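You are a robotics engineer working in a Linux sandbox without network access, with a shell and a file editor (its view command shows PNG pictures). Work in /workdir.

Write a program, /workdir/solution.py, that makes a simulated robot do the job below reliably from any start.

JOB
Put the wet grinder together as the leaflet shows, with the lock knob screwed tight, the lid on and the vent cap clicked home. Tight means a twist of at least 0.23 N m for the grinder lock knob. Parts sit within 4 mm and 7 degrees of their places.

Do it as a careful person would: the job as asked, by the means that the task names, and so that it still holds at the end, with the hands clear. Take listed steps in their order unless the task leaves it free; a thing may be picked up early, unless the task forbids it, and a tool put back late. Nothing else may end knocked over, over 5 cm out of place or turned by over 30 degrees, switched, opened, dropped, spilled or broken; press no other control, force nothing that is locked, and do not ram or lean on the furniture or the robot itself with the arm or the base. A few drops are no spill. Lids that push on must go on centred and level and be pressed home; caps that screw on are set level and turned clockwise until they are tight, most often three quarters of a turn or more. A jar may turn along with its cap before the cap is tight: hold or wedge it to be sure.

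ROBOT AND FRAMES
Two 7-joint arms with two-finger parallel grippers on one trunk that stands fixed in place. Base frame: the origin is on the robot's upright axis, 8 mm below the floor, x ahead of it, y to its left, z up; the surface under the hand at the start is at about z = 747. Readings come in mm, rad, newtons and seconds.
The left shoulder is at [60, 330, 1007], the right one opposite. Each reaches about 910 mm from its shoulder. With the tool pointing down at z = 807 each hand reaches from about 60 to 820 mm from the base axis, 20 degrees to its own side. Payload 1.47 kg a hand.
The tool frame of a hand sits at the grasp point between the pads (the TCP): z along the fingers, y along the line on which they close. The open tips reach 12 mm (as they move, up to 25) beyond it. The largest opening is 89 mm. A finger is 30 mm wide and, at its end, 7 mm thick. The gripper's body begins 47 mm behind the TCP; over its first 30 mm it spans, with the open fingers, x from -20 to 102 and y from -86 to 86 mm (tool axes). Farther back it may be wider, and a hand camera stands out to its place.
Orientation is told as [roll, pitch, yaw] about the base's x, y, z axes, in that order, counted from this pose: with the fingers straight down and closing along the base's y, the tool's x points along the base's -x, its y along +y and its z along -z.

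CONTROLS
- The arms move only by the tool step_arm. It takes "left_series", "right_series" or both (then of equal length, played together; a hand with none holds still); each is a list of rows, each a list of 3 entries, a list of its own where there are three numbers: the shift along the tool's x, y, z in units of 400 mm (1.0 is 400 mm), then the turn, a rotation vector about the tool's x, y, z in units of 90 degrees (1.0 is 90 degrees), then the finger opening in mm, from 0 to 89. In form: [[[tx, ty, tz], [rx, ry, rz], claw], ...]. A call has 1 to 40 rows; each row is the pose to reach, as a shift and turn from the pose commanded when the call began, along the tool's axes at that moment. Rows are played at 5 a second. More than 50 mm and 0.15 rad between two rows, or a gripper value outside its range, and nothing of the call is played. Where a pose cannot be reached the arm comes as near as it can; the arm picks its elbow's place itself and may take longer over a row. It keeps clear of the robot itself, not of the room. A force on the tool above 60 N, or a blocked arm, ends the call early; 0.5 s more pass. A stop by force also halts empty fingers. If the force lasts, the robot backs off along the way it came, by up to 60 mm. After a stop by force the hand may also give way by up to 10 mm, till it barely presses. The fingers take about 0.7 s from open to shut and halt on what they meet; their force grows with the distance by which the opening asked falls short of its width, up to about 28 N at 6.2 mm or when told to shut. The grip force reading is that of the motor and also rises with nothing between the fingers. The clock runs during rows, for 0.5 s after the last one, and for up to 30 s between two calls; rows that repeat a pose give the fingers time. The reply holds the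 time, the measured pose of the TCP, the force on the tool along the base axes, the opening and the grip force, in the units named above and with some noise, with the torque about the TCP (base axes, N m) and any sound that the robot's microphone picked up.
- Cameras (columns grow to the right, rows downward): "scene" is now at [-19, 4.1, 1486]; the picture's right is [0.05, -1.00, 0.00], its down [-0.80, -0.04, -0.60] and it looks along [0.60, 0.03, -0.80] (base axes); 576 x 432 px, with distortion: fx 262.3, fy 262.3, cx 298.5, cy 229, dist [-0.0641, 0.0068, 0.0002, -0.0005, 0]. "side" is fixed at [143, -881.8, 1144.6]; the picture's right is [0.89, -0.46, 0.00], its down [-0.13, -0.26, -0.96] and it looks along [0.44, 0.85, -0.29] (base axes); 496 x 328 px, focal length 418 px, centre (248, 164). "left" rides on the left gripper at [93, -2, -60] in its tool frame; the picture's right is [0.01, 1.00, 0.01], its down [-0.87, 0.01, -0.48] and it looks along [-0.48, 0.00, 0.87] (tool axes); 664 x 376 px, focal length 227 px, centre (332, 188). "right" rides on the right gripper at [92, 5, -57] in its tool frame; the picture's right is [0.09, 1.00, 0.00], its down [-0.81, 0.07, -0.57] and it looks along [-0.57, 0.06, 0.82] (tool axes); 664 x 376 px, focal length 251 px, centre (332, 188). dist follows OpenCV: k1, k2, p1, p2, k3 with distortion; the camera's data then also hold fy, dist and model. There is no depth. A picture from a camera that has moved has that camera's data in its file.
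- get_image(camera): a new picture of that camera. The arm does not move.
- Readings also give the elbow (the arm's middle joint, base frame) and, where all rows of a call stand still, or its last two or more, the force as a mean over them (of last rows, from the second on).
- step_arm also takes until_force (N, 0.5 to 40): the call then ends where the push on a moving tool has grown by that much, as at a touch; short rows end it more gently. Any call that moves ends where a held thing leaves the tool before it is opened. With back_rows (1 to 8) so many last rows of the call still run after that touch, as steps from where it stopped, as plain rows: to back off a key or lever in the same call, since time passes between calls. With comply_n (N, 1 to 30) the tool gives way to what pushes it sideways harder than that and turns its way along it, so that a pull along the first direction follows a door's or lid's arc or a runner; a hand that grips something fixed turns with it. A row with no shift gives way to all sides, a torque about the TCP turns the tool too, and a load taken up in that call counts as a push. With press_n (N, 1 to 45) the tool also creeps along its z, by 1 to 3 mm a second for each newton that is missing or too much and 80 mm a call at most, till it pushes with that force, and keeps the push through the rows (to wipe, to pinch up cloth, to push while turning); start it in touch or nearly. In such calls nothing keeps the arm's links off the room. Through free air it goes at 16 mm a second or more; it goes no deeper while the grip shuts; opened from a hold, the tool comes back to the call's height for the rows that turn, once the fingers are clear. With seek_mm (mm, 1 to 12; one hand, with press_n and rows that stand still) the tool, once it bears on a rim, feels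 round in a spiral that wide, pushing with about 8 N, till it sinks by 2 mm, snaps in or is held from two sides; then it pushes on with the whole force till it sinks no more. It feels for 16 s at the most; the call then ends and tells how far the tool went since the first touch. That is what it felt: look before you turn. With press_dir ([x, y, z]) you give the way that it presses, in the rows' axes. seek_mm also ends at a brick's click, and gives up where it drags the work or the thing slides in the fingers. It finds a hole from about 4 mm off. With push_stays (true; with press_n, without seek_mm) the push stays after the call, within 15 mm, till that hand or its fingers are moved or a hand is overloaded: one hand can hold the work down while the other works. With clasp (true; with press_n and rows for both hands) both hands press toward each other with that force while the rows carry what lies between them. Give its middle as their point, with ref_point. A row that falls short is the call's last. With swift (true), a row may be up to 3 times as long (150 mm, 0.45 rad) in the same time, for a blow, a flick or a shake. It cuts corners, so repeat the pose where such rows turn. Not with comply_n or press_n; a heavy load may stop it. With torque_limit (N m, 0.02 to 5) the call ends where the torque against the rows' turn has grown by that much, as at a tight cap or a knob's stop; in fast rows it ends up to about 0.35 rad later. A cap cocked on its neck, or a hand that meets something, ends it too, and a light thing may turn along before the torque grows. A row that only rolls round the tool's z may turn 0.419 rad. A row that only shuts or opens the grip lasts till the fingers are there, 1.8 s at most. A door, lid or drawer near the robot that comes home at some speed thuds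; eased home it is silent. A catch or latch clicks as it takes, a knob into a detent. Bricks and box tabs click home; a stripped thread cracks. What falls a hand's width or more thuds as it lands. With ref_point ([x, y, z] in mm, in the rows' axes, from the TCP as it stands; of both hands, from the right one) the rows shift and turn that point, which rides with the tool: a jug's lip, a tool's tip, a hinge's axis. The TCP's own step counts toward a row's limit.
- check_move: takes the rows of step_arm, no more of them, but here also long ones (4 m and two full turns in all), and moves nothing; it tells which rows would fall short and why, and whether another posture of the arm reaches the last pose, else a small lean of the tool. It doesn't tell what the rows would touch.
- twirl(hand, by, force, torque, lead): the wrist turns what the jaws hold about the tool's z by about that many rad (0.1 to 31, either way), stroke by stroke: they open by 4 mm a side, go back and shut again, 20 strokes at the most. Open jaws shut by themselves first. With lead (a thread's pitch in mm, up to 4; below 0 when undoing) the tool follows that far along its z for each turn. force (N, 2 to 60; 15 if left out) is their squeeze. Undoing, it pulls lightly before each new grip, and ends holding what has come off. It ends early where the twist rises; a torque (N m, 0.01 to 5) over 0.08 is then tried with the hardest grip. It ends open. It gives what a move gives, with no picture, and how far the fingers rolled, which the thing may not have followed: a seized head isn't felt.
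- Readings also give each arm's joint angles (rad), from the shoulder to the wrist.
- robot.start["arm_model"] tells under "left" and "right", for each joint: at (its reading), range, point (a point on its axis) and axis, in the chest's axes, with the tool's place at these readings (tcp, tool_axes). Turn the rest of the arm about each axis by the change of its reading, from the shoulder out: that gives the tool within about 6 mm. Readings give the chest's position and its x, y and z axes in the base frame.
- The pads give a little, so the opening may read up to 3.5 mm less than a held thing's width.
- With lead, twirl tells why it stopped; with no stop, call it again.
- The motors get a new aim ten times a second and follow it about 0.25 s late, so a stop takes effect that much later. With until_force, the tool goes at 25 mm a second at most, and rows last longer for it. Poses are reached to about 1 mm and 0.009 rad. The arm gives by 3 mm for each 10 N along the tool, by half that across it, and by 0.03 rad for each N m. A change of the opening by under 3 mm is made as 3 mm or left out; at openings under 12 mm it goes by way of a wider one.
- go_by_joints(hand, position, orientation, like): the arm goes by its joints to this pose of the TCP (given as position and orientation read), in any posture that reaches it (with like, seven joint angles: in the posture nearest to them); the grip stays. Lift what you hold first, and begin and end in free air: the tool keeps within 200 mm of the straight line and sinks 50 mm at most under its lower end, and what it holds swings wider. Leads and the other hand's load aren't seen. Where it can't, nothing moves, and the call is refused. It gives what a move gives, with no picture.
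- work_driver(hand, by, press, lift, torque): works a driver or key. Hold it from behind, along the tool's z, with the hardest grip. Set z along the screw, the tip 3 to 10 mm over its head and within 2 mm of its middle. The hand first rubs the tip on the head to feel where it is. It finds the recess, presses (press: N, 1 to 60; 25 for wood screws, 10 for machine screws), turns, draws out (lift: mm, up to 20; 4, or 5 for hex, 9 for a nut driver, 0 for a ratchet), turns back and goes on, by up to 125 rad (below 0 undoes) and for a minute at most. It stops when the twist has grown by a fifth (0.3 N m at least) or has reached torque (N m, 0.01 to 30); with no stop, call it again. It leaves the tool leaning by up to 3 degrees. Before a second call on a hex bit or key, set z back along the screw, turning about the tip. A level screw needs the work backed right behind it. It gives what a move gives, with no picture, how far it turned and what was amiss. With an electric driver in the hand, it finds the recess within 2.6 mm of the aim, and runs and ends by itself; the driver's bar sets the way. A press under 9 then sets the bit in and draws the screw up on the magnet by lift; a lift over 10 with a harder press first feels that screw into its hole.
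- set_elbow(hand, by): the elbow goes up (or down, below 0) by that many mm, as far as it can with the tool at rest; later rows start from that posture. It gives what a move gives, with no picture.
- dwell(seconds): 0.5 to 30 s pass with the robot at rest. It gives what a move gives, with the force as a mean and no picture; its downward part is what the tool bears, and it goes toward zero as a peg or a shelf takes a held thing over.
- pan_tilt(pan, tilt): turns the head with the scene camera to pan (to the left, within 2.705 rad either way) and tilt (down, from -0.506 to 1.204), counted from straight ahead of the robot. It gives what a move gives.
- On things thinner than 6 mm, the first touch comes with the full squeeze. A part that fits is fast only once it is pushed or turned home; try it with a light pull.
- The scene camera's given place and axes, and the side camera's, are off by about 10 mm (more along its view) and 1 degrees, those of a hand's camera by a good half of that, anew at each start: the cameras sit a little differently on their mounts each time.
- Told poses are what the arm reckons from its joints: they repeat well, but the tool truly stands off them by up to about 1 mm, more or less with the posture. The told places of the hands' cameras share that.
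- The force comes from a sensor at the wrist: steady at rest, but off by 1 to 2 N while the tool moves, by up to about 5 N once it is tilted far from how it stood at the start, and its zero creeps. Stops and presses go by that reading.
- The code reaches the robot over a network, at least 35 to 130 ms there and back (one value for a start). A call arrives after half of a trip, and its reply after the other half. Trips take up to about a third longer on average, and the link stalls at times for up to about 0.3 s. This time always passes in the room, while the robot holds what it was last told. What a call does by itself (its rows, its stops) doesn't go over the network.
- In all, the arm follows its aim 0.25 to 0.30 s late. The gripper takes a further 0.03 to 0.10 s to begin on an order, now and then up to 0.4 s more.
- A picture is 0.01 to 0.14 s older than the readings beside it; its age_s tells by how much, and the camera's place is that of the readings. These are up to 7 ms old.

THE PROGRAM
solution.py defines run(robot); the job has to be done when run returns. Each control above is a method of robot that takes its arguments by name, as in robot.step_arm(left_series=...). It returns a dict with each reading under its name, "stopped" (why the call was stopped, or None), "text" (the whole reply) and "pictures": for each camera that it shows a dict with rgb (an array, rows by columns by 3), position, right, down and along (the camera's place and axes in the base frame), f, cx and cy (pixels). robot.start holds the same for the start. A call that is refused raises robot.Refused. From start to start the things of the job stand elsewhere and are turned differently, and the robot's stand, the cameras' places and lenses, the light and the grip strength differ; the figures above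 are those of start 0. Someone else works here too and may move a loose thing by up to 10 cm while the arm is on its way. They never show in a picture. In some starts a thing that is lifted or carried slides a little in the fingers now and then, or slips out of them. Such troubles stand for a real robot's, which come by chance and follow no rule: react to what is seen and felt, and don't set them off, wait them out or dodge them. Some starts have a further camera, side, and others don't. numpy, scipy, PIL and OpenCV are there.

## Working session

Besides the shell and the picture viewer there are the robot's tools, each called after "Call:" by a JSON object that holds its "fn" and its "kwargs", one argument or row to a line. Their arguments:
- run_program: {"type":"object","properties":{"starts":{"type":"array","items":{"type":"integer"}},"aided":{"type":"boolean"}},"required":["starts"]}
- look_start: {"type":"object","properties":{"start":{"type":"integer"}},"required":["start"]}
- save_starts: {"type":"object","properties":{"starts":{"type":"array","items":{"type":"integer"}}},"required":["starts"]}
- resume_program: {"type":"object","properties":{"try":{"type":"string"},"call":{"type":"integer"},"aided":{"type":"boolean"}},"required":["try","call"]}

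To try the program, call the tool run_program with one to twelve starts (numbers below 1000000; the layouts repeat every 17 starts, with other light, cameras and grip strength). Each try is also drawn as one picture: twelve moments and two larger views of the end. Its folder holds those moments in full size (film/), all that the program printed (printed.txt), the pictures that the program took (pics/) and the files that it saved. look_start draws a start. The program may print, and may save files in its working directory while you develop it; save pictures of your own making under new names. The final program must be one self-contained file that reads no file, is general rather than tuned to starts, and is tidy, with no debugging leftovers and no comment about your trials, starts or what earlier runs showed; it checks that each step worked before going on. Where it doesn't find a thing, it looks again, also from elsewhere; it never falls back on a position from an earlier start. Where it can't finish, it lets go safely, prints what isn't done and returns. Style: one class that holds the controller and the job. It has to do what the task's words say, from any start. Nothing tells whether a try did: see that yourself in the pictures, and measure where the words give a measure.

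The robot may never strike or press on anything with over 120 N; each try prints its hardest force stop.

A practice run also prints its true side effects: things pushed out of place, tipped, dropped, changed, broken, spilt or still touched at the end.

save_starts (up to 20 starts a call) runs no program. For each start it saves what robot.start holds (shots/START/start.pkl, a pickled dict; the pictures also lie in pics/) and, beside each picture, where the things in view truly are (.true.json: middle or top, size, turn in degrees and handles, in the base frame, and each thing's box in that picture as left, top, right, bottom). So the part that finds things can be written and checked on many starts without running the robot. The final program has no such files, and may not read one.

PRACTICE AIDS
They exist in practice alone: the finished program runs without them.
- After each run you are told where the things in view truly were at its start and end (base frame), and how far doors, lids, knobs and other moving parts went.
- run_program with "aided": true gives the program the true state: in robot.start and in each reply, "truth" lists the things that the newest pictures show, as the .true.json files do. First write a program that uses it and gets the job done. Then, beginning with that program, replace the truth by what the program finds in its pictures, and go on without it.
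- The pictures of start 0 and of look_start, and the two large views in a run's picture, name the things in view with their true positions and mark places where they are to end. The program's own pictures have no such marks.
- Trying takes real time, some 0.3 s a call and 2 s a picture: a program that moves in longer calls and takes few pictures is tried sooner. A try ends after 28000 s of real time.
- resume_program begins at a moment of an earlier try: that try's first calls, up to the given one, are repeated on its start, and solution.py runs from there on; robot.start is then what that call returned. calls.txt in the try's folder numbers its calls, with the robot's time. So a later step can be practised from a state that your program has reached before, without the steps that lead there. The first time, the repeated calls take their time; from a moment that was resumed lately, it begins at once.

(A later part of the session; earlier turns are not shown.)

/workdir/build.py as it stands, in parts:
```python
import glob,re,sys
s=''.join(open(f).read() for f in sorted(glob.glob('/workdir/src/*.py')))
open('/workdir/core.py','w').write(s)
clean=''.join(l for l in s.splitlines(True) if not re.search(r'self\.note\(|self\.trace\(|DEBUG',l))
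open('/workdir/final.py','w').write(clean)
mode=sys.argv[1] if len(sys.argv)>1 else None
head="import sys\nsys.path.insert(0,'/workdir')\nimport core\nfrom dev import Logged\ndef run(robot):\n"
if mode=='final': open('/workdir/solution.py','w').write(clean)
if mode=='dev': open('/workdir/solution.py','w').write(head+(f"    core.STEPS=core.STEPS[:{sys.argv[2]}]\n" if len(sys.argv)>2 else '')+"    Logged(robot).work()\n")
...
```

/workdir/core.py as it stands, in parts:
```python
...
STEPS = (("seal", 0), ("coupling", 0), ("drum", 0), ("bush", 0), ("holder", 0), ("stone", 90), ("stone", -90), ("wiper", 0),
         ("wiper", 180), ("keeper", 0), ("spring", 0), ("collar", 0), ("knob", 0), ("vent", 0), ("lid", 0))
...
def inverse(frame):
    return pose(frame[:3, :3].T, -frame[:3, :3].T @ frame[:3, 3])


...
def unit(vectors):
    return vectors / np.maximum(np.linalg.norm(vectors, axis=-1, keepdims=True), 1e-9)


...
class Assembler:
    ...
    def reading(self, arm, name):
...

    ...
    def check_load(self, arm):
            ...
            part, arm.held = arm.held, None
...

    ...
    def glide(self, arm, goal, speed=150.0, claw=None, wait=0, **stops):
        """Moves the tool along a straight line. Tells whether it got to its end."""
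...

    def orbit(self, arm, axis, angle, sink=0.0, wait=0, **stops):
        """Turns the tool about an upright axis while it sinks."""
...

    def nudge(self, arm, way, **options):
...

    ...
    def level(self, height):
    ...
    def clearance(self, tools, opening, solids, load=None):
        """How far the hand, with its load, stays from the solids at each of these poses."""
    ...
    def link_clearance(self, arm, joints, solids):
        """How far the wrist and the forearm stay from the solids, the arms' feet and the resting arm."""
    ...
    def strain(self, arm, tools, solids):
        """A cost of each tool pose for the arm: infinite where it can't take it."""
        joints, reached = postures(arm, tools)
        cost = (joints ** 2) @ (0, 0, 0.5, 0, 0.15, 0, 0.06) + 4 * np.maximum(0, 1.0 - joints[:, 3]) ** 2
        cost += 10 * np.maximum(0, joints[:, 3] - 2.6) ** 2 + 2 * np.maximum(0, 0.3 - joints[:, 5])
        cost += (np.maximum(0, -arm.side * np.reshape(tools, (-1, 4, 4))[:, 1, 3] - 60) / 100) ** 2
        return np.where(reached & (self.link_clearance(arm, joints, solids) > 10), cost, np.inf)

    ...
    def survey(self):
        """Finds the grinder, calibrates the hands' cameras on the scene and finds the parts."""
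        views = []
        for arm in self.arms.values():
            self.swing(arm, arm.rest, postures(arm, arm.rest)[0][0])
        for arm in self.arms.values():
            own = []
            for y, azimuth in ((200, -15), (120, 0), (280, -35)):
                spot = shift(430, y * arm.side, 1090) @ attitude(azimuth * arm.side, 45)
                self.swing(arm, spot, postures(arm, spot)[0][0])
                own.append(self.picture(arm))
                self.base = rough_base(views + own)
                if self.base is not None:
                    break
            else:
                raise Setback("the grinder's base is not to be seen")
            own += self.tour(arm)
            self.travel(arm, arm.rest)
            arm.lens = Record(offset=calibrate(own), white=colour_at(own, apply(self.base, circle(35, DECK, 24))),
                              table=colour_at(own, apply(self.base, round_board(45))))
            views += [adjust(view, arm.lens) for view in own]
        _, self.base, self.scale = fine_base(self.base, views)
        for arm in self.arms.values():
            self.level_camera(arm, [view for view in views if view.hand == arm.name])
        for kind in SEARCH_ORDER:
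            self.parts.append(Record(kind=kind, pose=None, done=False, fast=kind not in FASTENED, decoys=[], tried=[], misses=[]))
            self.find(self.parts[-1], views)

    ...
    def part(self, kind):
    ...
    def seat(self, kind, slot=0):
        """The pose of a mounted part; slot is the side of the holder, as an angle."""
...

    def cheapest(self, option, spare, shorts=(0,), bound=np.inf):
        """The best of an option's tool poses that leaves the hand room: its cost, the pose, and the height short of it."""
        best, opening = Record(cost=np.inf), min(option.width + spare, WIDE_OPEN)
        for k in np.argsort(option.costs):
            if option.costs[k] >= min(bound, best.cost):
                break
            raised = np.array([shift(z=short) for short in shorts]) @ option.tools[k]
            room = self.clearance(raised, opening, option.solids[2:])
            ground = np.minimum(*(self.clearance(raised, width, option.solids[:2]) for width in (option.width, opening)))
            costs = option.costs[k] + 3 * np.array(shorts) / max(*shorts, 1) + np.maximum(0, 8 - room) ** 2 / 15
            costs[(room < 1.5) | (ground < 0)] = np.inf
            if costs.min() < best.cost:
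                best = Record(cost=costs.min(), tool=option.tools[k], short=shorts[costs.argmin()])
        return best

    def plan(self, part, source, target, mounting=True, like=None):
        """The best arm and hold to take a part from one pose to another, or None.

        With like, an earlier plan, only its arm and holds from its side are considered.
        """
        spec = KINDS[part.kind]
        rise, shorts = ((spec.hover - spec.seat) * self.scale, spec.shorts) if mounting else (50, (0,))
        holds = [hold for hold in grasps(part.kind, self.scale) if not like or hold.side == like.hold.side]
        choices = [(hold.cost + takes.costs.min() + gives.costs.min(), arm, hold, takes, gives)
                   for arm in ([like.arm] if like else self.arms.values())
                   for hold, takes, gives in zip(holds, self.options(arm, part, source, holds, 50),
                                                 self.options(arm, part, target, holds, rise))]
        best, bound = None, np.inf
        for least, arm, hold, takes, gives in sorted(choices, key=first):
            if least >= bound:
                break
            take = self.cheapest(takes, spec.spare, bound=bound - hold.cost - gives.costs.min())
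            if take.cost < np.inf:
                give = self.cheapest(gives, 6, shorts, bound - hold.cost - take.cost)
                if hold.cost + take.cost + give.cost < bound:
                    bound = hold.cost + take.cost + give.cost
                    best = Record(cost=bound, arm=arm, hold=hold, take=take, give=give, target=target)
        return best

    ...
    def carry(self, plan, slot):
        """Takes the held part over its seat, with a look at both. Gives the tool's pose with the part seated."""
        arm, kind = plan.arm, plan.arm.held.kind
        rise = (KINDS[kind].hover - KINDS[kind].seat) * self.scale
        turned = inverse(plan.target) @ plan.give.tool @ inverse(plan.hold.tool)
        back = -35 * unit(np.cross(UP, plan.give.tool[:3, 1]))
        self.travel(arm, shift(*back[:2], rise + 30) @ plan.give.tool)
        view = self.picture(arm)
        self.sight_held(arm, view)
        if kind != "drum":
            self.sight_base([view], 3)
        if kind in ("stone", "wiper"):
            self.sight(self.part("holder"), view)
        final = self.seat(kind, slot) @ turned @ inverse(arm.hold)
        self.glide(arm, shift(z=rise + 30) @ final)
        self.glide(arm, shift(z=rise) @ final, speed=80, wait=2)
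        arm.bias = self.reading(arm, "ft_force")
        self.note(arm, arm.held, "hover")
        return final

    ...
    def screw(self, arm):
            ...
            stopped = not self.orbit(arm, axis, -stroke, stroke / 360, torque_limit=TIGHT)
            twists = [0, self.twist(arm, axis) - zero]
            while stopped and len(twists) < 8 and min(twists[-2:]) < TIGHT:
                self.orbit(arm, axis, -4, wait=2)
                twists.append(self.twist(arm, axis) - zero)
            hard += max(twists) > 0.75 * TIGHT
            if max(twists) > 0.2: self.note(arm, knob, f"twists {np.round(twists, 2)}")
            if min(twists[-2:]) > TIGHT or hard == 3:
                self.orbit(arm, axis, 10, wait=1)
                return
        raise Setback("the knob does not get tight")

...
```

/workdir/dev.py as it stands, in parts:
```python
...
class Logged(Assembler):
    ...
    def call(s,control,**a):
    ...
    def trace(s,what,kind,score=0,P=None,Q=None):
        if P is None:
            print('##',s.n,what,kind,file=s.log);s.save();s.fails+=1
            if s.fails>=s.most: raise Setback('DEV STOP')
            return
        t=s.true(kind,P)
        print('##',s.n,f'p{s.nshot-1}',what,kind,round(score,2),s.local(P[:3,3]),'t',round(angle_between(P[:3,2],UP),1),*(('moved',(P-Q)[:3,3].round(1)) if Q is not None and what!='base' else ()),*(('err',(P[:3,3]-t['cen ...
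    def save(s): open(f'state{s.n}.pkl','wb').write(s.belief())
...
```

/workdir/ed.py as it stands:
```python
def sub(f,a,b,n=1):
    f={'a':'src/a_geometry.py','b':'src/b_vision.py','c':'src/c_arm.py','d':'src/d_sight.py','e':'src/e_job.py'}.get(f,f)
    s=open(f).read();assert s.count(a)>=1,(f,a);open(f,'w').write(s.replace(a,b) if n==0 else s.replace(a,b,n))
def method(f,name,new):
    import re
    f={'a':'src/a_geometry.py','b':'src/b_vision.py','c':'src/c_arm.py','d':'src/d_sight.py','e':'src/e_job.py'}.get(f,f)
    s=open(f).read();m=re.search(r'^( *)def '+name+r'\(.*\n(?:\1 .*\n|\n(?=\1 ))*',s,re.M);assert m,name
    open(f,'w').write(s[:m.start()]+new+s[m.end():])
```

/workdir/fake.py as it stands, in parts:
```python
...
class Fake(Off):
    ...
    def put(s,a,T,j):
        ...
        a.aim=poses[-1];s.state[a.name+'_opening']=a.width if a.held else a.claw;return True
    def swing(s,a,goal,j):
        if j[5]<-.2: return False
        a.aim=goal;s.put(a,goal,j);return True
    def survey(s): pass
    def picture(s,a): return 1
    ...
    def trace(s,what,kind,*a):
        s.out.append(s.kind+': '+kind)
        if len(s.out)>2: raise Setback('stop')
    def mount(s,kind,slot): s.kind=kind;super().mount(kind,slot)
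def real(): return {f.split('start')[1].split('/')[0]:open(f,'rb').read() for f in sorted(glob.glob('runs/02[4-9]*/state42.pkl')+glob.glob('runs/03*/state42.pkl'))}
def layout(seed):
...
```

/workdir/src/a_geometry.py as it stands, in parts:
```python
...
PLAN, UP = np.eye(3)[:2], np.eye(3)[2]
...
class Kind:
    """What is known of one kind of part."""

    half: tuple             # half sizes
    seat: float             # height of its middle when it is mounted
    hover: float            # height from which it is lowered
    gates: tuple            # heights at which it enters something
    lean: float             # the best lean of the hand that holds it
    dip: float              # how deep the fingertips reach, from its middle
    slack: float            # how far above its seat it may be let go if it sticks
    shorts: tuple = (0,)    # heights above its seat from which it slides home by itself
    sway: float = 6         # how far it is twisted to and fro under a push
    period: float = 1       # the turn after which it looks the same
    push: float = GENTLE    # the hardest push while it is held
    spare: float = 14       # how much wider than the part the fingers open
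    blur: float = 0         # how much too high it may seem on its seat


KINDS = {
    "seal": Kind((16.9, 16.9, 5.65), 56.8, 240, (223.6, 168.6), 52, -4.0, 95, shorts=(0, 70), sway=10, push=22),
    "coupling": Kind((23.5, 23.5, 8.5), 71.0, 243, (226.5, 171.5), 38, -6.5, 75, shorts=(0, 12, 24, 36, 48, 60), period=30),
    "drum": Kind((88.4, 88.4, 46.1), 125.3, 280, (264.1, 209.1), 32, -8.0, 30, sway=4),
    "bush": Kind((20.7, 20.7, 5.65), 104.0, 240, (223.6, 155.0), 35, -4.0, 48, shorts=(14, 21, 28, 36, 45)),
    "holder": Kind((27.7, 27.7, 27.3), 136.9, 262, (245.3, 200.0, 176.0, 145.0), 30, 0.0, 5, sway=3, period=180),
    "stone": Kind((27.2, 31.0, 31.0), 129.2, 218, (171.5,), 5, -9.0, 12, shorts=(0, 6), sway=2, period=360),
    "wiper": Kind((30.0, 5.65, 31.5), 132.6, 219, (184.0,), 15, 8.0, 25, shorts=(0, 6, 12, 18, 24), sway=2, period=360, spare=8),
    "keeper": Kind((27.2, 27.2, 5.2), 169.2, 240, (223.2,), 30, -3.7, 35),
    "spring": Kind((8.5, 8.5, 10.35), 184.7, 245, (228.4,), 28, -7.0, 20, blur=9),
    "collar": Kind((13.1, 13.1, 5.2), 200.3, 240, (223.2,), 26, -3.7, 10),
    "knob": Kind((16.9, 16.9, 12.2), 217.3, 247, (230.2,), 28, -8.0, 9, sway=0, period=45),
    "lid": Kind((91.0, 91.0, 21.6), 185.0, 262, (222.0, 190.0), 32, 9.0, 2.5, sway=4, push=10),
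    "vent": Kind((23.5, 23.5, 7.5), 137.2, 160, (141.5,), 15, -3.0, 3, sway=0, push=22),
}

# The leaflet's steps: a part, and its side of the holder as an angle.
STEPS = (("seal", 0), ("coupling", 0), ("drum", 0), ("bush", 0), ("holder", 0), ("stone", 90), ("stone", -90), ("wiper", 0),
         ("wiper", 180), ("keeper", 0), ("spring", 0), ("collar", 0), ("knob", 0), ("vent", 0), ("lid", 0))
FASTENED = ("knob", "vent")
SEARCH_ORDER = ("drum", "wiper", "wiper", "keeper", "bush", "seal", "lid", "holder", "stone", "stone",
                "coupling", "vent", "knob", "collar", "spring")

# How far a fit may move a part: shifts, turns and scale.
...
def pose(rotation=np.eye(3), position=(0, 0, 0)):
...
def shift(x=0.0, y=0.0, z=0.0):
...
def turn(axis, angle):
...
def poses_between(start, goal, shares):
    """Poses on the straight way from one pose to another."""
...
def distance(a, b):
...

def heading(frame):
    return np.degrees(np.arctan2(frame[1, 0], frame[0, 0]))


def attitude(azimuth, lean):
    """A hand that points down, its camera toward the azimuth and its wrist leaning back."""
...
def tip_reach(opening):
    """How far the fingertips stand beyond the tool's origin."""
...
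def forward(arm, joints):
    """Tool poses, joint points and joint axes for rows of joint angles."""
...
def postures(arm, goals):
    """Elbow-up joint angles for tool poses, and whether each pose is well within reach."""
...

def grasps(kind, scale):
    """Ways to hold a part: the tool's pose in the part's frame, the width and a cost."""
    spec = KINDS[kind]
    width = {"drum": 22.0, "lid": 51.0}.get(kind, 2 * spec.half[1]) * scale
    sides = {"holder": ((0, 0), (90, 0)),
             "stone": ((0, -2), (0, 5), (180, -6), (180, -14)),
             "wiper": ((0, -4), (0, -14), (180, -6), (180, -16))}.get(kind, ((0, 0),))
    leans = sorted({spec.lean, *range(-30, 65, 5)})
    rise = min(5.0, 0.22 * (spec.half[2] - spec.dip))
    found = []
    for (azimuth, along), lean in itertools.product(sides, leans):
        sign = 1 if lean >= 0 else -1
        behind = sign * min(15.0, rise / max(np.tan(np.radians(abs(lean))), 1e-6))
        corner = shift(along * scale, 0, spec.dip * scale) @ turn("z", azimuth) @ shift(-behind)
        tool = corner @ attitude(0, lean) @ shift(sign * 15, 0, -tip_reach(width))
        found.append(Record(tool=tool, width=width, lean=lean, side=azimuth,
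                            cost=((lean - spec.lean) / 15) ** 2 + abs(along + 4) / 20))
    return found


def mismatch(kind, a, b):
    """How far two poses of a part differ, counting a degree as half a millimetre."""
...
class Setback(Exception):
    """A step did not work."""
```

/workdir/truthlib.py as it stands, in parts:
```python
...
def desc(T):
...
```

View /workdir/v/a.png

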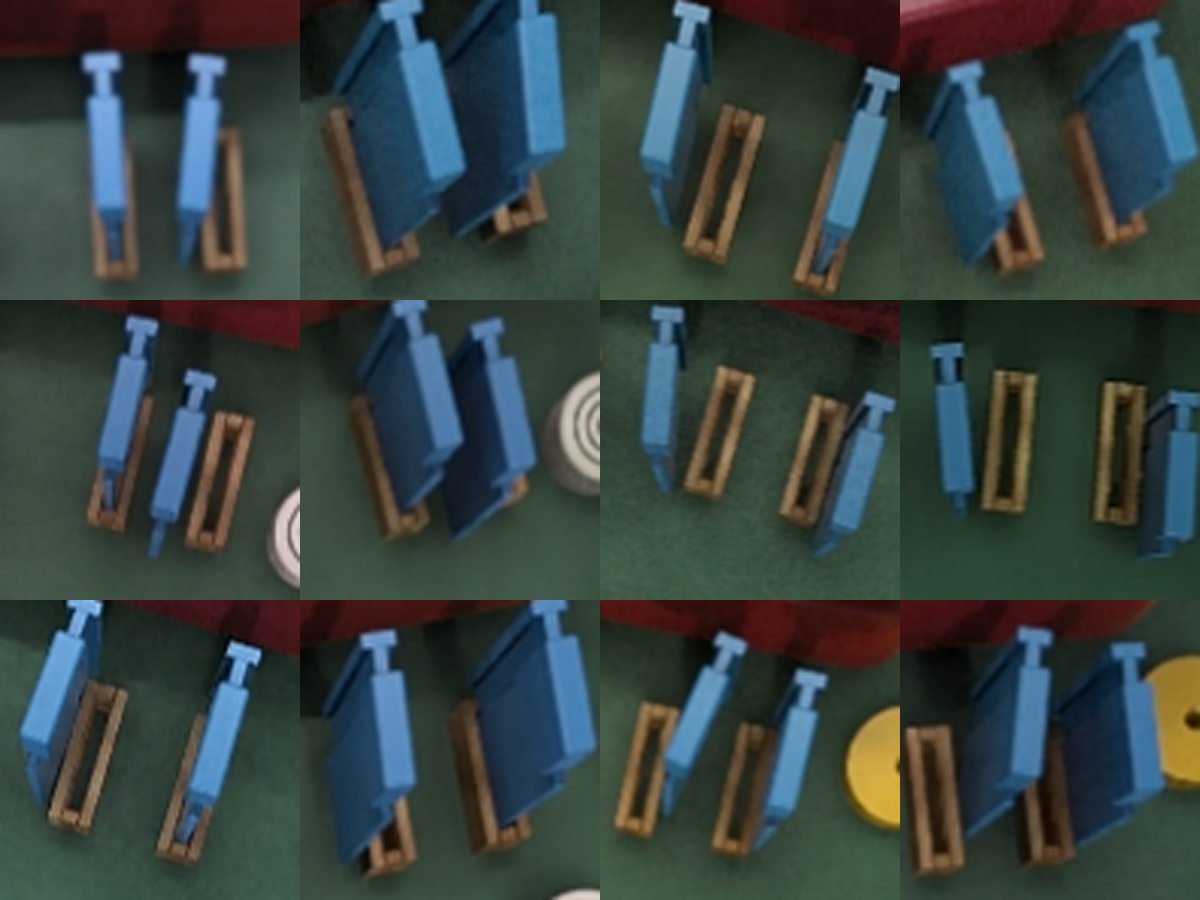

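```bash
cd /workdir
cat > e1.py <<'E'
from ed import *
sub('a','''    dip: float              # how deep the fingertips reach, from its middle
''','''    dips: tuple             # how deep the fingertips reach from its middle, the best first
''')
sub('a','''    sway: float = 6 ''','''    early: float = 3        # the cost of letting go at the highest of these
    sway: float = 6 ''')
s=open('src/a_geometry.py').read()
a=s.index('KINDS = {');b=s.index("# The leaflet's steps")
s=s[:a]+'''KINDS = {
    "seal": Kind((16.9, 16.9, 5.65), 56.8, 240, (223.6, 168.6), 52, (-4,), 95, (0, 70), sway=10, push=22),
    "coupling": Kind((23.5, 23.5, 8.5), 71.0, 243, (226.5, 171.5), 38, (-6.5,), 75, (0, 12, 24, 36, 48, 60), period=30),
    "drum": Kind((88.4, 88.4, 46.1), 125.3, 280, (264.1, 209.1), 32, (-8,), 30, sway=4),
    "bush": Kind((20.7, 20.7, 5.65), 104.0, 240, (223.6, 155.0), 35, (-4,), 48, (14, 21, 28, 36, 45)),
    "holder": Kind((27.7, 27.7, 27.3), 136.9, 262, (245.3, 200.0, 176.0, 145.0), 30, (0,), 5, sway=3, period=180),
    "stone": Kind((27.2, 31.0, 31.0), 129.2, 218, (171.5,), 5, (-9, -5), 26, (0, 6, 12, 18, 24), 9, sway=2, period=360),
    "wiper": Kind((30.0, 5.65, 31.5), 132.6, 219, (184.0,), 15, (8, 19), 33, (0, 8, 16, 24, 32), 4, sway=2, period=360, spare=8),
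    "keeper": Kind((27.2, 27.2, 5.2), 169.2, 240, (223.2,), 30, (-3.7,), 35),
    "spring": Kind((8.5, 8.5, 10.35), 184.7, 245, (228.4,), 28, (-7,), 20, (0, 8), blur=9),
    "collar": Kind((13.1, 13.1, 5.2), 200.3, 240, (223.2,), 26, (-3.7,), 10, blur=4),
    "knob": Kind((16.9, 16.9, 12.2), 217.3, 247, (230.2,), 28, (-8,), 9, sway=0, period=45),
    "lid": Kind((91.0, 91.0, 21.6), 185.0, 262, (222.0, 190.0), 32, (9,), 2.5, sway=4, push=10),
    "vent": Kind((23.5, 23.5, 7.5), 137.2, 160, (141.5,), 15, (-3,), 3, sway=0, push=22),
}

# Holds for a part that lies on its side: width, side, lean, and where the fingers' foremost corner is.
SIDE_HOLDS = {
    "wiper": [(54.5, 90 * side, lean, (2.75, 4.2 * side, z)) for side in (1, -1) for lean, z in ((35, 23), (45, 25), (55, 28), (90, 48))],
    "spring": [(17, 0, 45, (7, 0, 8)), (17, 0, 90, (7, 0, 15))],
}

'''+s[b:]
open('src/a_geometry.py','w').write(s)
method('a','grasps','''def grasps(kind, scale):
    """Ways to hold a part: the tool's pose in the part's frame, the width, the side it is held from and a cost."""
    spec = KINDS[kind]
    width = {"drum": 22.0, "lid": 51.0}.get(kind, 2 * spec.half[1]) * scale
    sides = {"holder": ((0, 0), (90, 0)),
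             "stone": ((0, -2), (0, 5), (180, -6), (180, -14)),
             "wiper": ((0, -4), (0, -14), (180, -6), (180, -16))}.get(kind, ((0, 0),))
    found = []
    for (side, along), lean, dip in itertools.product(sides, sorted({spec.lean, *range(-30, 65, 5)}), spec.dips):
        sign = 1 if lean >= 0 else -1
        rise = min(5.0, 0.22 * (spec.half[2] - dip))
        behind = sign * min(15.0, rise / max(np.tan(np.radians(abs(lean))), 1e-6))
        corner = shift(along * scale, 0, dip * scale) @ turn("z", side) @ shift(-behind)
        tool = corner @ attitude(0, lean) @ shift(sign * 15, 0, -tip_reach(width))
        cost = ((lean - spec.lean) / 15) ** 2 + abs(along + 4) / 20 + 2 * (dip != spec.dips[0])
        found.append(Record(tool=tool, width=width, side=side, cost=cost))
    for across, side, lean, corner in SIDE_HOLDS.get(kind, ()):
        tool = shift(*np.multiply(corner, scale)) @ attitude(side, lean) @ shift(-15, 0, -tip_reach(across * scale))
        found.append(Record(tool=tool, width=across * scale, side=side, cost=12))
    return found
''')

# travel
method('c','travel','''    def route(self, arm, goal):
        """A way through free air to a pose, over whatever stands between: the tool's poses with their joint angles."""
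        solids, load = self.solids(), self.load(arm)
        stops = [arm.aim, goal, arm.rest]
        for end, height in itertools.product((arm.aim, goal), (110, 170, 230, 290, 350)):
            if self.level(height) > end[2, 3] + 10:
                stops.append(shift(z=self.level(height) - end[2, 3]) @ end)
        for y, height in itertools.product((40, 240), (290, 370)):
            stops.append(shift(450, arm.side * y, self.level(height)) @ attitude(-arm.side * 15, 30))
        joints, reached = postures(arm, stops)
        joints[0] = self.reading(arm, "joint angles")
        room = self.clearance(stops, arm.claw, solids, load)
        least = min(0, self.link_clearance(arm, joints[:2], solids).min() - 2)

        @lru_cache(maxsize=None)
        def free(a, b):
            count = 8 + int(distance(stops[a], stops[b]) / 15 + 6 * abs(joints[a] - joints[b]).max())
            path = np.linspace(joints[a], joints[b], count)
            tools = forward(arm, path)[0]
            astray = tools[:, :3, 3] - np.linspace(tools[0, :3, 3], tools[-1, :3, 3], count)
            wanted = np.min([room[k] - 2 + 0.15 * np.linalg.norm((tools - stops[k])[:, :3, 3], axis=1) for k in (a, b)], 0)
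            tools[:, :3, 3] += np.linspace((stops[a] - tools[0])[:3, 3], (stops[b] - tools[-1])[:3, 3], count)
            return (np.linalg.norm(astray, axis=1).max() < 150 and astray[:, 2].min() > -35
                    and self.link_clearance(arm, path, solids).min() > least
                    and (plumb(stops[a], stops[b])
                         or (self.clearance(tools, arm.claw, solids, load) >= np.minimum(wanted, 22)).all()))

        def length(way):
            return sum(0.6 + abs(joints[a] - joints[b]).max() + distance(stops[a], stops[b]) / 200
                       for a, b in itertools.pairwise(way))

        between = [k for k in range(2, len(stops)) if reached[k] and room[k] > 22]
        ways = [(0, *middle, 1) for count in range(4) for middle in itertools.permutations(between, count) if reached[1]]
        best = next((way for way in sorted(ways, key=length) if all(free(*leg) for leg in itertools.pairwise(way))), ())
        return [(stops[k], joints[k]) for k in best[1:]]

    def travel(self, arm, goal):
        """Takes the hand through free air to a pose, after the other hand has made room."""
        for other in self.arms.values():
            if other is not arm and distance(other.aim, other.rest) > 30 and goal is not arm.rest:
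                self.travel(other, other.rest)
        legs = self.route(arm, goal)
        if not legs:
            self.unwind(arm)
            legs = self.route(arm, goal)
        if not legs:
            raise Setback(f"the {arm.name} hand has no free way")
        for stop, joints in legs:
            if not (plumb(arm.aim, stop) and self.glide(arm, stop)):
                self.swing(arm, stop, joints)

    def unwind(self, arm):
        """Draws the hand up and straight back to its rest, where the arm takes its usual posture."""
        self.trace("UNWIND", arm.name)
        self.nudge(arm, max(0, self.level(320) - arm.aim[2, 3]) * UP)
        for goal in (pose(arm.aim[:3, :3], arm.rest[:3, 3]), arm.rest):
            line = poses_between(arm.aim, goal, np.linspace(0, 1, 40))
            if self.clearance(line, arm.claw, self.solids(), self.load(arm)).min() > 10:
                self.glide(arm, goal)
        if distance(arm.aim, arm.rest) < 200:
            self.swing(arm, arm.rest)
''')
method('c','swing','''    def swing(self, arm, goal, joints=None, halvings=3):
        """Takes the arm to a pose by its joints, and in shorter legs where the robot finds no way."""
        joints = postures(arm, goal)[0][0] if joints is None else joints
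        angles = Rotation.from_matrix(goal[:3, :3] @ np.diag([-1.0, 1.0, -1.0])).as_euler("xyz")
        try:
            arrived = not self.call("go_by_joints", hand=arm.name, position=goal[:3, 3].tolist(),
                                    orientation=angles.tolist(), like=joints.tolist())["stopped"]
            arm.aim = goal if arrived else self.tool(arm.name)
        except Setback:
            middle = (self.reading(arm, "joint angles") + joints) / 2
            if halvings and abs(joints - middle).max() > 0.25:
                self.swing(arm, forward(arm, middle[None])[0][0], middle, halvings - 1)
                self.swing(arm, goal, joints, halvings - 1)
                return
            arrived = distance(arm.aim, goal) < 150 and self.glide(arm, goal)
        self.check_load(arm)
        if not arrived:
            raise Setback(f"the {arm.name} hand was stopped on its way")
''')
sub('a','''def heading(frame):''','''def plumb(a, b):
    """Whether one pose lies straight above or below another."""
    return np.allclose(a[:2], b[:2])


def heading(frame):''')
sub('d','self.swing(arm, arm.rest, postures(arm, arm.rest)[0][0])','self.swing(arm, arm.rest)')
sub('d','''                spot = shift(430, y * arm.side, 1090) @ attitude(azimuth * arm.side, 45)
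                self.swing(arm, spot, postures(arm, spot)[0][0])
''','''                self.swing(arm, shift(430, y * arm.side, 1090) @ attitude(azimuth * arm.side, 45))
''')
sub('c','2 * np.maximum(0, 0.3 - joints[:, 5])','np.clip(20 * (0.3 - joints[:, 5]), 0, 7)')
# carry
sub('e','''        self.travel(arm, shift(*back[:2], rise + 30) @ plan.give.tool)
''','''        for share, more in ((1, 30), (1, 10), (0.5, 10), (0, 10), (0, 0)):
            spots = np.array([shift(*k * back[:2], rise + more) @ plan.give.tool for k in (share, 0)])
            if np.isfinite(self.strain(arm, spots, self.solids())).all():
                if self.clearance(spots, arm.claw, self.solids(), self.load(arm)).min() > 8:
                    break
        self.travel(arm, spots[0])
''')
sub('e','self.glide(arm, shift(z=rise + 30) @ final)','self.glide(arm, shift(z=rise + more) @ final)')
sub('e','self.orbit(arm, axis, 10, wait=1)','self.orbit(arm, axis, 14, wait=1)')
sub('e','def cheapest(self, option, spare, shorts=(0,), bound=np.inf):','def cheapest(self, option, spare, shorts=(0,), bound=np.inf, early=3):')
sub('e','option.costs[k] + 3 * np.array(shorts)','option.costs[k] + early * np.array(shorts)')
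sub('e','bound - hold.cost - take.cost)','bound - hold.cost - take.cost, spec.early)')
sub('fake.py','''    def swing(s,a,goal,j):
        if j[5]<-.2: return False
        a.aim=goal;s.put(a,goal,j);return True
''','''    def call(s,control,hand,position,orientation,like):
        a=s.arms[hand];j=np.array(like)
        if j[5]<-.2 or abs(j-s.reading(a,'joint angles')).max()>3: raise Setback('refused')
        s.put(a,pose(Rotation.from_euler('xyz',orientation).as_matrix()@np.diag([-1.,1,-1]),position),j);return {'stopped':None}
''')
sub('fake.py',"s.out.append(s.kind+': '+kind)","s.out.append(s.kind+': '+what[:3]+' '+kind)")
sub('fake.py',"glob.glob('runs/02[4-9]*/state42.pkl')+glob.glob('runs/03*/state42.pkl')","glob.glob('runs/02[4-9]*/state4[0-4].pkl')+glob.glob('runs/03*/state4[0-4].pkl')")
sub('dev.py',"print('##',s.n,what,kind,file=s.log);s.save();s.fails+=1","print('##',s.n,what,kind,file=s.log);s.save();s.fails+=what=='SETBACK'")
E
python e1.py && python build.py dev && time OMP_NUM_THREADS=1 timeout 560 python fake.py real 2>&1 | tail -30
```

```text
0 [660.   6.] FAIL ['wiper: UNW left', 'wiper: SET the left hand has no free way', 'wiper: UNW right', 'wiper: SET stop'] 0 seaL60 couL40+36 druL35 busL40+21 holL40 stoL0 stoR0 PIVOT
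4 [617.  20.] ok [] 0 seaL60 couL40+36 druL35 busL-30+14 holL40 stoL0 stoR0 wipL10 wipR10 keeR30 sprR28 colR25 knoR28 stroke135 venR10 lidR30
1 [751. -19.] ok [] 0 seaR60 couL40+48 druL35 busL40+28 holL40 stoR14/18+18 stoR5/12+18 PIVOT wipR35+24 wipR15 keeR30 sprR25 colR25 knoR28 stroke45 venR15 lidR30
10 [587. 136.] ok [] 0 seaL50+70 seaL60 couR40+48 druL35 busL40+28 holL40 stoL0 stoL0 wipL10 wipL15 keeL25 sprR28 colL25 knoL28 stroke135 venL15 lidR30
14 [591.  95.] ok ['REACH:knob:rise', 'REACH:knob:rise'] 0 seaL52+70 seaL60 couL40+48 druL35 busL40+28 holL40 stoL0 stoL0 wipL10 wipL10 keeR30 sprR28 colR25 knoR28 stroke135 venR15 lidR30
2 [614.  71.] ok [] 0 seaL60 couL40+36 druL35 busL25+45 holL40 stoL0 stoL0 wipL20 wipR10 keeR30 sprL28 colR26 knoL25 stroke135 venR10 lidR30
3 [654.  46.] FAIL ['wiper: UNW left', 'REACH:wiper:unwind', 'REACH:wiper:unwind', 'wiper: SET the left hand has no free way'] 0 seaL55+70 seaL60 couR40+36 druL35 busR30+45 holR40 stoL0 stoL0
7 [ 608. -126.] ok [] 0 seaL60 couL60 druL35 busL40+28 holL40 stoR0 stoR5 wipR15 wipR10 keeR30 sprR30 colR26 knoR28 stroke135 venR15 lidR30
6 of 8
real	1m13.499s
user	2m15.217s
sys	0m0.333s
```

```bash
cd /workdir && cat > t26.py <<'E'
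from fake import *
# t26.py layout kind : show travels of that kind
n,kind=sys.argv[1:3]
A=Fake(real()[n] if n[0]!='r' else layout(int(n[1:])));A.kind=kind
k0=[k for k,_ in STEPS].index(kind)
for k,slot in STEPS[:k0]:
    p=next(p for p in A.parts if p.kind==k and not p.done);p.pose=A.seat(k,slot);p.done=True
tr=A.travel
def travel(a,g):
    j=A.reading(a,'joint angles');so=A.solids();q,ok=postures(a,g)
    print(a.name[0],'->',desc(g),q[0].round(1),ok,A.link_clearance(a,q,so).round(),A.clearance([a.aim,g],a.claw,so,A.load(a)).round(),a.claw)
    tr(a,g)
A.travel=travel
try:
    for k,slot in STEPS[k0:]:
        if k==kind: A.mount(k,slot)
except Setback as e: print(e)
print(A.out,A.info)
E
for n in 0 3; do OMP_NUM_THREADS=1 python t26.py $n wiper 2>&1 | cut -c1-200 | head -8; done
```

```text
l -> [504.4 -55.3 874.6] az -178 lean 5 roll -0 [ 0.6  0.5  0.1  1.6  0.   1.1 -2.4] [ True] [30.] [30. 23.] 60.0
l -> [421.3 197.7 869.6] az -46 lean 5 roll -0 [ 0.3 -0.2  0.   2.6  0.1  0.7 -0.5] [ True] [30.] [26. 30.] 1.2894653984020596
l -> [ 707.5    5.5 1023.7] az -1 lean 15 roll 0 [ 0.5  0.8 -0.   0.7 -0.1  1.3  0.5] [ True] [30.] [30. 15.] 1.2894653984020596
Trying again: the left hand has no free way.
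l -> [418.  201.1 871.4] az -46 lean 15 roll -0 [ 0.3 -0.3 -0.   2.7  0.2  0.5 -0.7] [ True] [30.] [30. 30.] 1.2894653984020596
l -> [365.7 263.3 983. ] az -50 lean 27 roll 0 [ 0.2 -0.9 -0.1  2.8  0.3  0.9 -1. ] [ True] [30.] [27. 30.] 18.289465398402058
l -> [285.5 138.  942.6] az 25 lean 47 roll 0 [ 1.  -0.6  0.3  2.8 -0.8  1.1  2. ] [ True] [30.] [30. 30.] 89.0
l -> [ 400.2  207.1 1036.8] az -20 lean 12 roll 0 [ 0.3 -0.6  0.   2.4  0.   1.1 -0. ] [ True] [30.] [30. 30.] 89.0
l -> [496.6 -22.6 859.9] az 175 lean 10 roll -0 [ 0.5  0.5  0.1  1.6  0.   1.1 -2.6] [ True] [30.] [30. 18.] 60.0
l -> [ 704.3   44.3 1009.8] az -2 lean 10 roll 0 [ 0.4  0.8 -0.   0.8 -0.1  1.4  0.4] [ True] [30.] [21. 16.] 1.4441108045186333
Trying again: the left hand has no free way.
stop
['wiper: UNW left', 'REACH:wiper:unwind', 'REACH:wiper:unwind', 'wiper: SET the left hand has no free way'] []
```

```bash
cd /workdir && cat > e2.py <<'E'
from ed import *
sub('e','''        for share, more in ((1, 30), (1, 10), (0.5, 10), (0, 10), (0, 0)):
            spots = np.array([shift(*k * back[:2], rise + more) @ plan.give.tool for k in (share, 0)])
            if np.isfinite(self.strain(arm, spots, self.solids())).all():
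                if self.clearance(spots, arm.claw, self.solids(), self.load(arm)).min() > 8:
                    break
        self.travel(arm, spots[0])
''','''        self.travel(arm, self.reachable(arm, [shift(*share * back[:2], rise + more) @ plan.give.tool
                                              for share in (1, 0) for more in (30, 15, 0)]))
''')
sub('e','self.glide(arm, shift(z=rise + more) @ final)','self.glide(arm, self.reachable(arm, [shift(z=rise + more) @ final for more in (30, 20, 10, 0)]))')
sub('c','''    def route(self, arm, goal):
''','''    def reachable(self, arm, tools):
        """The first of some tool poses that the arm can take with room to spare, or else the last."""
        solids = self.solids()
        good = np.isfinite(self.strain(arm, tools, solids)) & (self.clearance(tools, arm.claw, solids, self.load(arm)) > 10)
        return tools[np.argmax([*good[:-1], True])]

    def route(self, arm, goal, margin):
''')
sub('c','''        for y, height in itertools.product((40, 240), (290, 370)):''','''        for end, (inward, upward) in itertools.product((arm.aim, goal), ((50, 30), (120, 80))):
            stops.append(shift(*inward * unit(arm.points[0, :2] - end[:2, 3]), upward) @ end)
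        for y, height in itertools.product((40, 240), (290, 370)):''')
sub('c','np.minimum(wanted, 22)','np.minimum(wanted, margin)')
sub('c','room[k] > 22]','room[k] > margin]')
sub('c','''        legs = self.route(arm, goal)
        if not legs:
            self.unwind(arm)
            legs = self.route(arm, goal)
''','''        legs = self.route(arm, goal, 22) or self.route(arm, goal, 10)
        if not legs:
            self.unwind(arm)
            legs = self.route(arm, goal, 10)
''')
E
python e2.py && python build.py dev && time OMP_NUM_THREADS=1 timeout 570 python fake.py 0 50 2>&1 | cut -c1-260 | tail -40
```

```text
1 [751. -95.] ok ['wiper: UNW right', 'wiper: SET the right hand has no free way', 'REACH:knob:rise', 'REACH:knob:rise'] 0
3 [619.  85.] ok ['REACH:knob:rise', 'REACH:knob:rise'] 0
7 [741.  78.] ok ['REACH:knob:release', 'REACH:knob:rise', 'REACH:knob:rise'] 0
9 [628.  31.] ok ['REACH:knob:rise', 'REACH:knob:rise'] 0
10 [613.  93.] ok ['REACH:knob:rise', 'REACH:knob:rise'] 0
12 [750. -83.] ok ['REACH:knob:rise', 'REACH:knob:rise'] 0
13 [733.  88.] ok ['wiper: UNW left', 'wiper: SET the left hand has no free way', 'REACH:knob:release', 'REACH:knob:rise', 'REACH:knob:rise'] 0
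14 [642.  58.] ok ['REACH:knob:release', 'REACH:knob:rise', 'REACH:knob:rise'] 0
15 [726. -40.] ok ['REACH:knob:rise', 'REACH:knob:rise'] 0
21 [687.  60.] ok ['REACH:knob:rise', 'REACH:knob:rise'] 0
23 [ 694. -100.] ok ['REACH:knob:rise', 'REACH:knob:rise'] 0
24 [650.  23.] FAIL ['spring: SET no hold takes the spring to its place', 'spring: SET no hold takes the spring to its place', 'spring: SET no hold takes the spring to its place'] 0
28 [739.  76.] ok ['REACH:knob:rise', 'REACH:knob:rise'] 0
29 [669.   8.] ok ['REACH:knob:rise', 'REACH:knob:rise'] 0
32 [681. -31.] ok ['REACH:knob:rise', 'REACH:knob:rise'] 0
38 [621.  63.] ok ['REACH:knob:rise', 'REACH:knob:rise'] 0
39 [675. -98.] ok ['REACH:seal:fetch', 'seal: UNW right', 'REACH:seal:unwind', 'REACH:seal:unwind', 'REACH:seal:unwind'] 0
40 [703. 124.] ok ['REACH:knob:rise', 'REACH:knob:rise'] 0
45 [673.  75.] ok ['REACH:knob:rise', 'REACH:knob:rise'] 0
real	9m30.013s
user	0m0.384s
sys	0m0.038s
```

```bash
cd /workdir && pkill -f fake.py; (OMP_NUM_THREADS=1 python t26.py r1 wiper 2>&1 | cut -c1-200 | head -6; OMP_NUM_THREADS=1 python t26.py r13 wiper 2>&1 | cut -c1-200 | head -6) > o1.txt & OMP_NUM_THREADS=1 python t26.py r39 seal 2>&1 | cut -c1-200 | head -9; OMP_NUM_THREADS=1 python - <<'E'
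from fake import *
for n,k in((24,'spring'),(39,'seal')):
  A=Fake(layout(n));p=A.part(k)
  print(n,[(q.kind,(inverse(A.base)@q.pose)[:3,3].round()) for q in A.parts if distance(q.pose,p.pose)<140])
E
wait; cat o1.txt
```

```text
r -> [550.9  95.  828.1] az 95 lean 30 roll 0 [ 0.4  0.6  0.2  1.7  0.6  0.6 -1.5] [ True] [30.] [30. 17.] 60.0
r -> [422.1  62.1 823.1] az 122 lean 30 roll 0 [ 0.5  0.4  0.2  2.   0.7  0.8 -2. ] [ True] [30.] [17. 30.] 24.312207773654585
r -> [ 648.4  -55.3 1042.6] az -58 lean 60 roll 0 [ 0.9  0.7 -0.1  1.1 -0.9  1.6  1.9] [ True] [30.] [30. 30.] 24.312207773654585
r -> [ 569.5 -108.2  860.4] az 6 lean 52 roll 0 [ 0.3  0.2  0.1  2.2 -2.2  0.3  2.5] [ True] [30.] [28. 30.] 41.312207773654585
['REACH:seal:fetch', 'seal: UNW right', 'REACH:seal:unwind', 'REACH:seal:unwind', 'REACH:seal:unwind'] ['PIVOT', 'seaR60']
24 [('vent', array([-244., -263.,    7.])), ('collar', array([-233., -341.,    5.])), ('spring', array([-286., -371.,   -1.]))]
39 [('seal', array([-118.,  199.,    6.])), ('holder', array([-130.,  262.,   28.])), ('stone', array([-155.,  106.,   31.]))]
r -> [ 587.9 -163.6  877.3] az 176 lean 10 roll 0 [ 0.2  0.5  0.1  1.6  0.   1.2 -2.8] [ True] [30.] [30. 21.] 60.0
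r -> [518.  118.2 872.3] az 85 lean 10 roll 0 [ 0.7  0.6  0.1  1.6  0.1  0.9 -0.8] [ True] [30.] [24. 30.] 1.4815225923201627
r -> [ 798.3  -99.1 1034.6] az -5 lean 25 roll 0 [ 0.4  1.  -0.   0.5 -0.2  1.2  0.4] [ True] [30.] [30. 16.] 1.4815225923201627
Trying again: the right hand has no free way.
r -> [517.8 115.1 874.1] az 85 lean 25 roll 0 [ 0.5  0.5  0.2  1.8  0.4  0.6 -1.1] [ True] [30.] [30. 30.] 1.4815225923201627
l -> [470.7 184.  984.4] az -55 lean 27 roll 0 [ 0.3 -0.4 -0.1  2.5  0.4  0.7 -1. ] [ True] [30.] [30. 30.] 89.0
l -> [544.  -20.3 866.9] az -6 lean 20 roll 0 [ 0.7  0.4 -0.   2.  -0.3  0.5  0.8] [ True] [30.] [30. 29.] 60.0
l -> [ 781.3   79.4 1013.4] az -10 lean 20 roll 0 [ 0.4  0.9 -0.   0.6 -0.1  1.2  0.2] [ True] [30.] [30. 16.] 1.8404991459958708
Trying again: the left hand has no free way.
l -> [544.  -20.3 861.9] az -6 lean 20 roll 0 [ 0.7  0.4 -0.   2.  -0.3  0.5  0.8] [ True] [30.] [30. 30.] 1.8404991459958708
r -> [463.7 -24.1 972. ] az 3 lean 27 roll 0 [ 0.6 -0.1  0.1  2.3 -0.5  0.7  1. ] [ True] [30.] [30. 30.] 89.0
l -> [ 330.  500. 1090.] az 30 lean 20 roll 0 [-0.5 -0.8 -0.1  2.5 -0.   1.2  0. ] [ True] [30.] [26. 30.] 18.84049914599587
```

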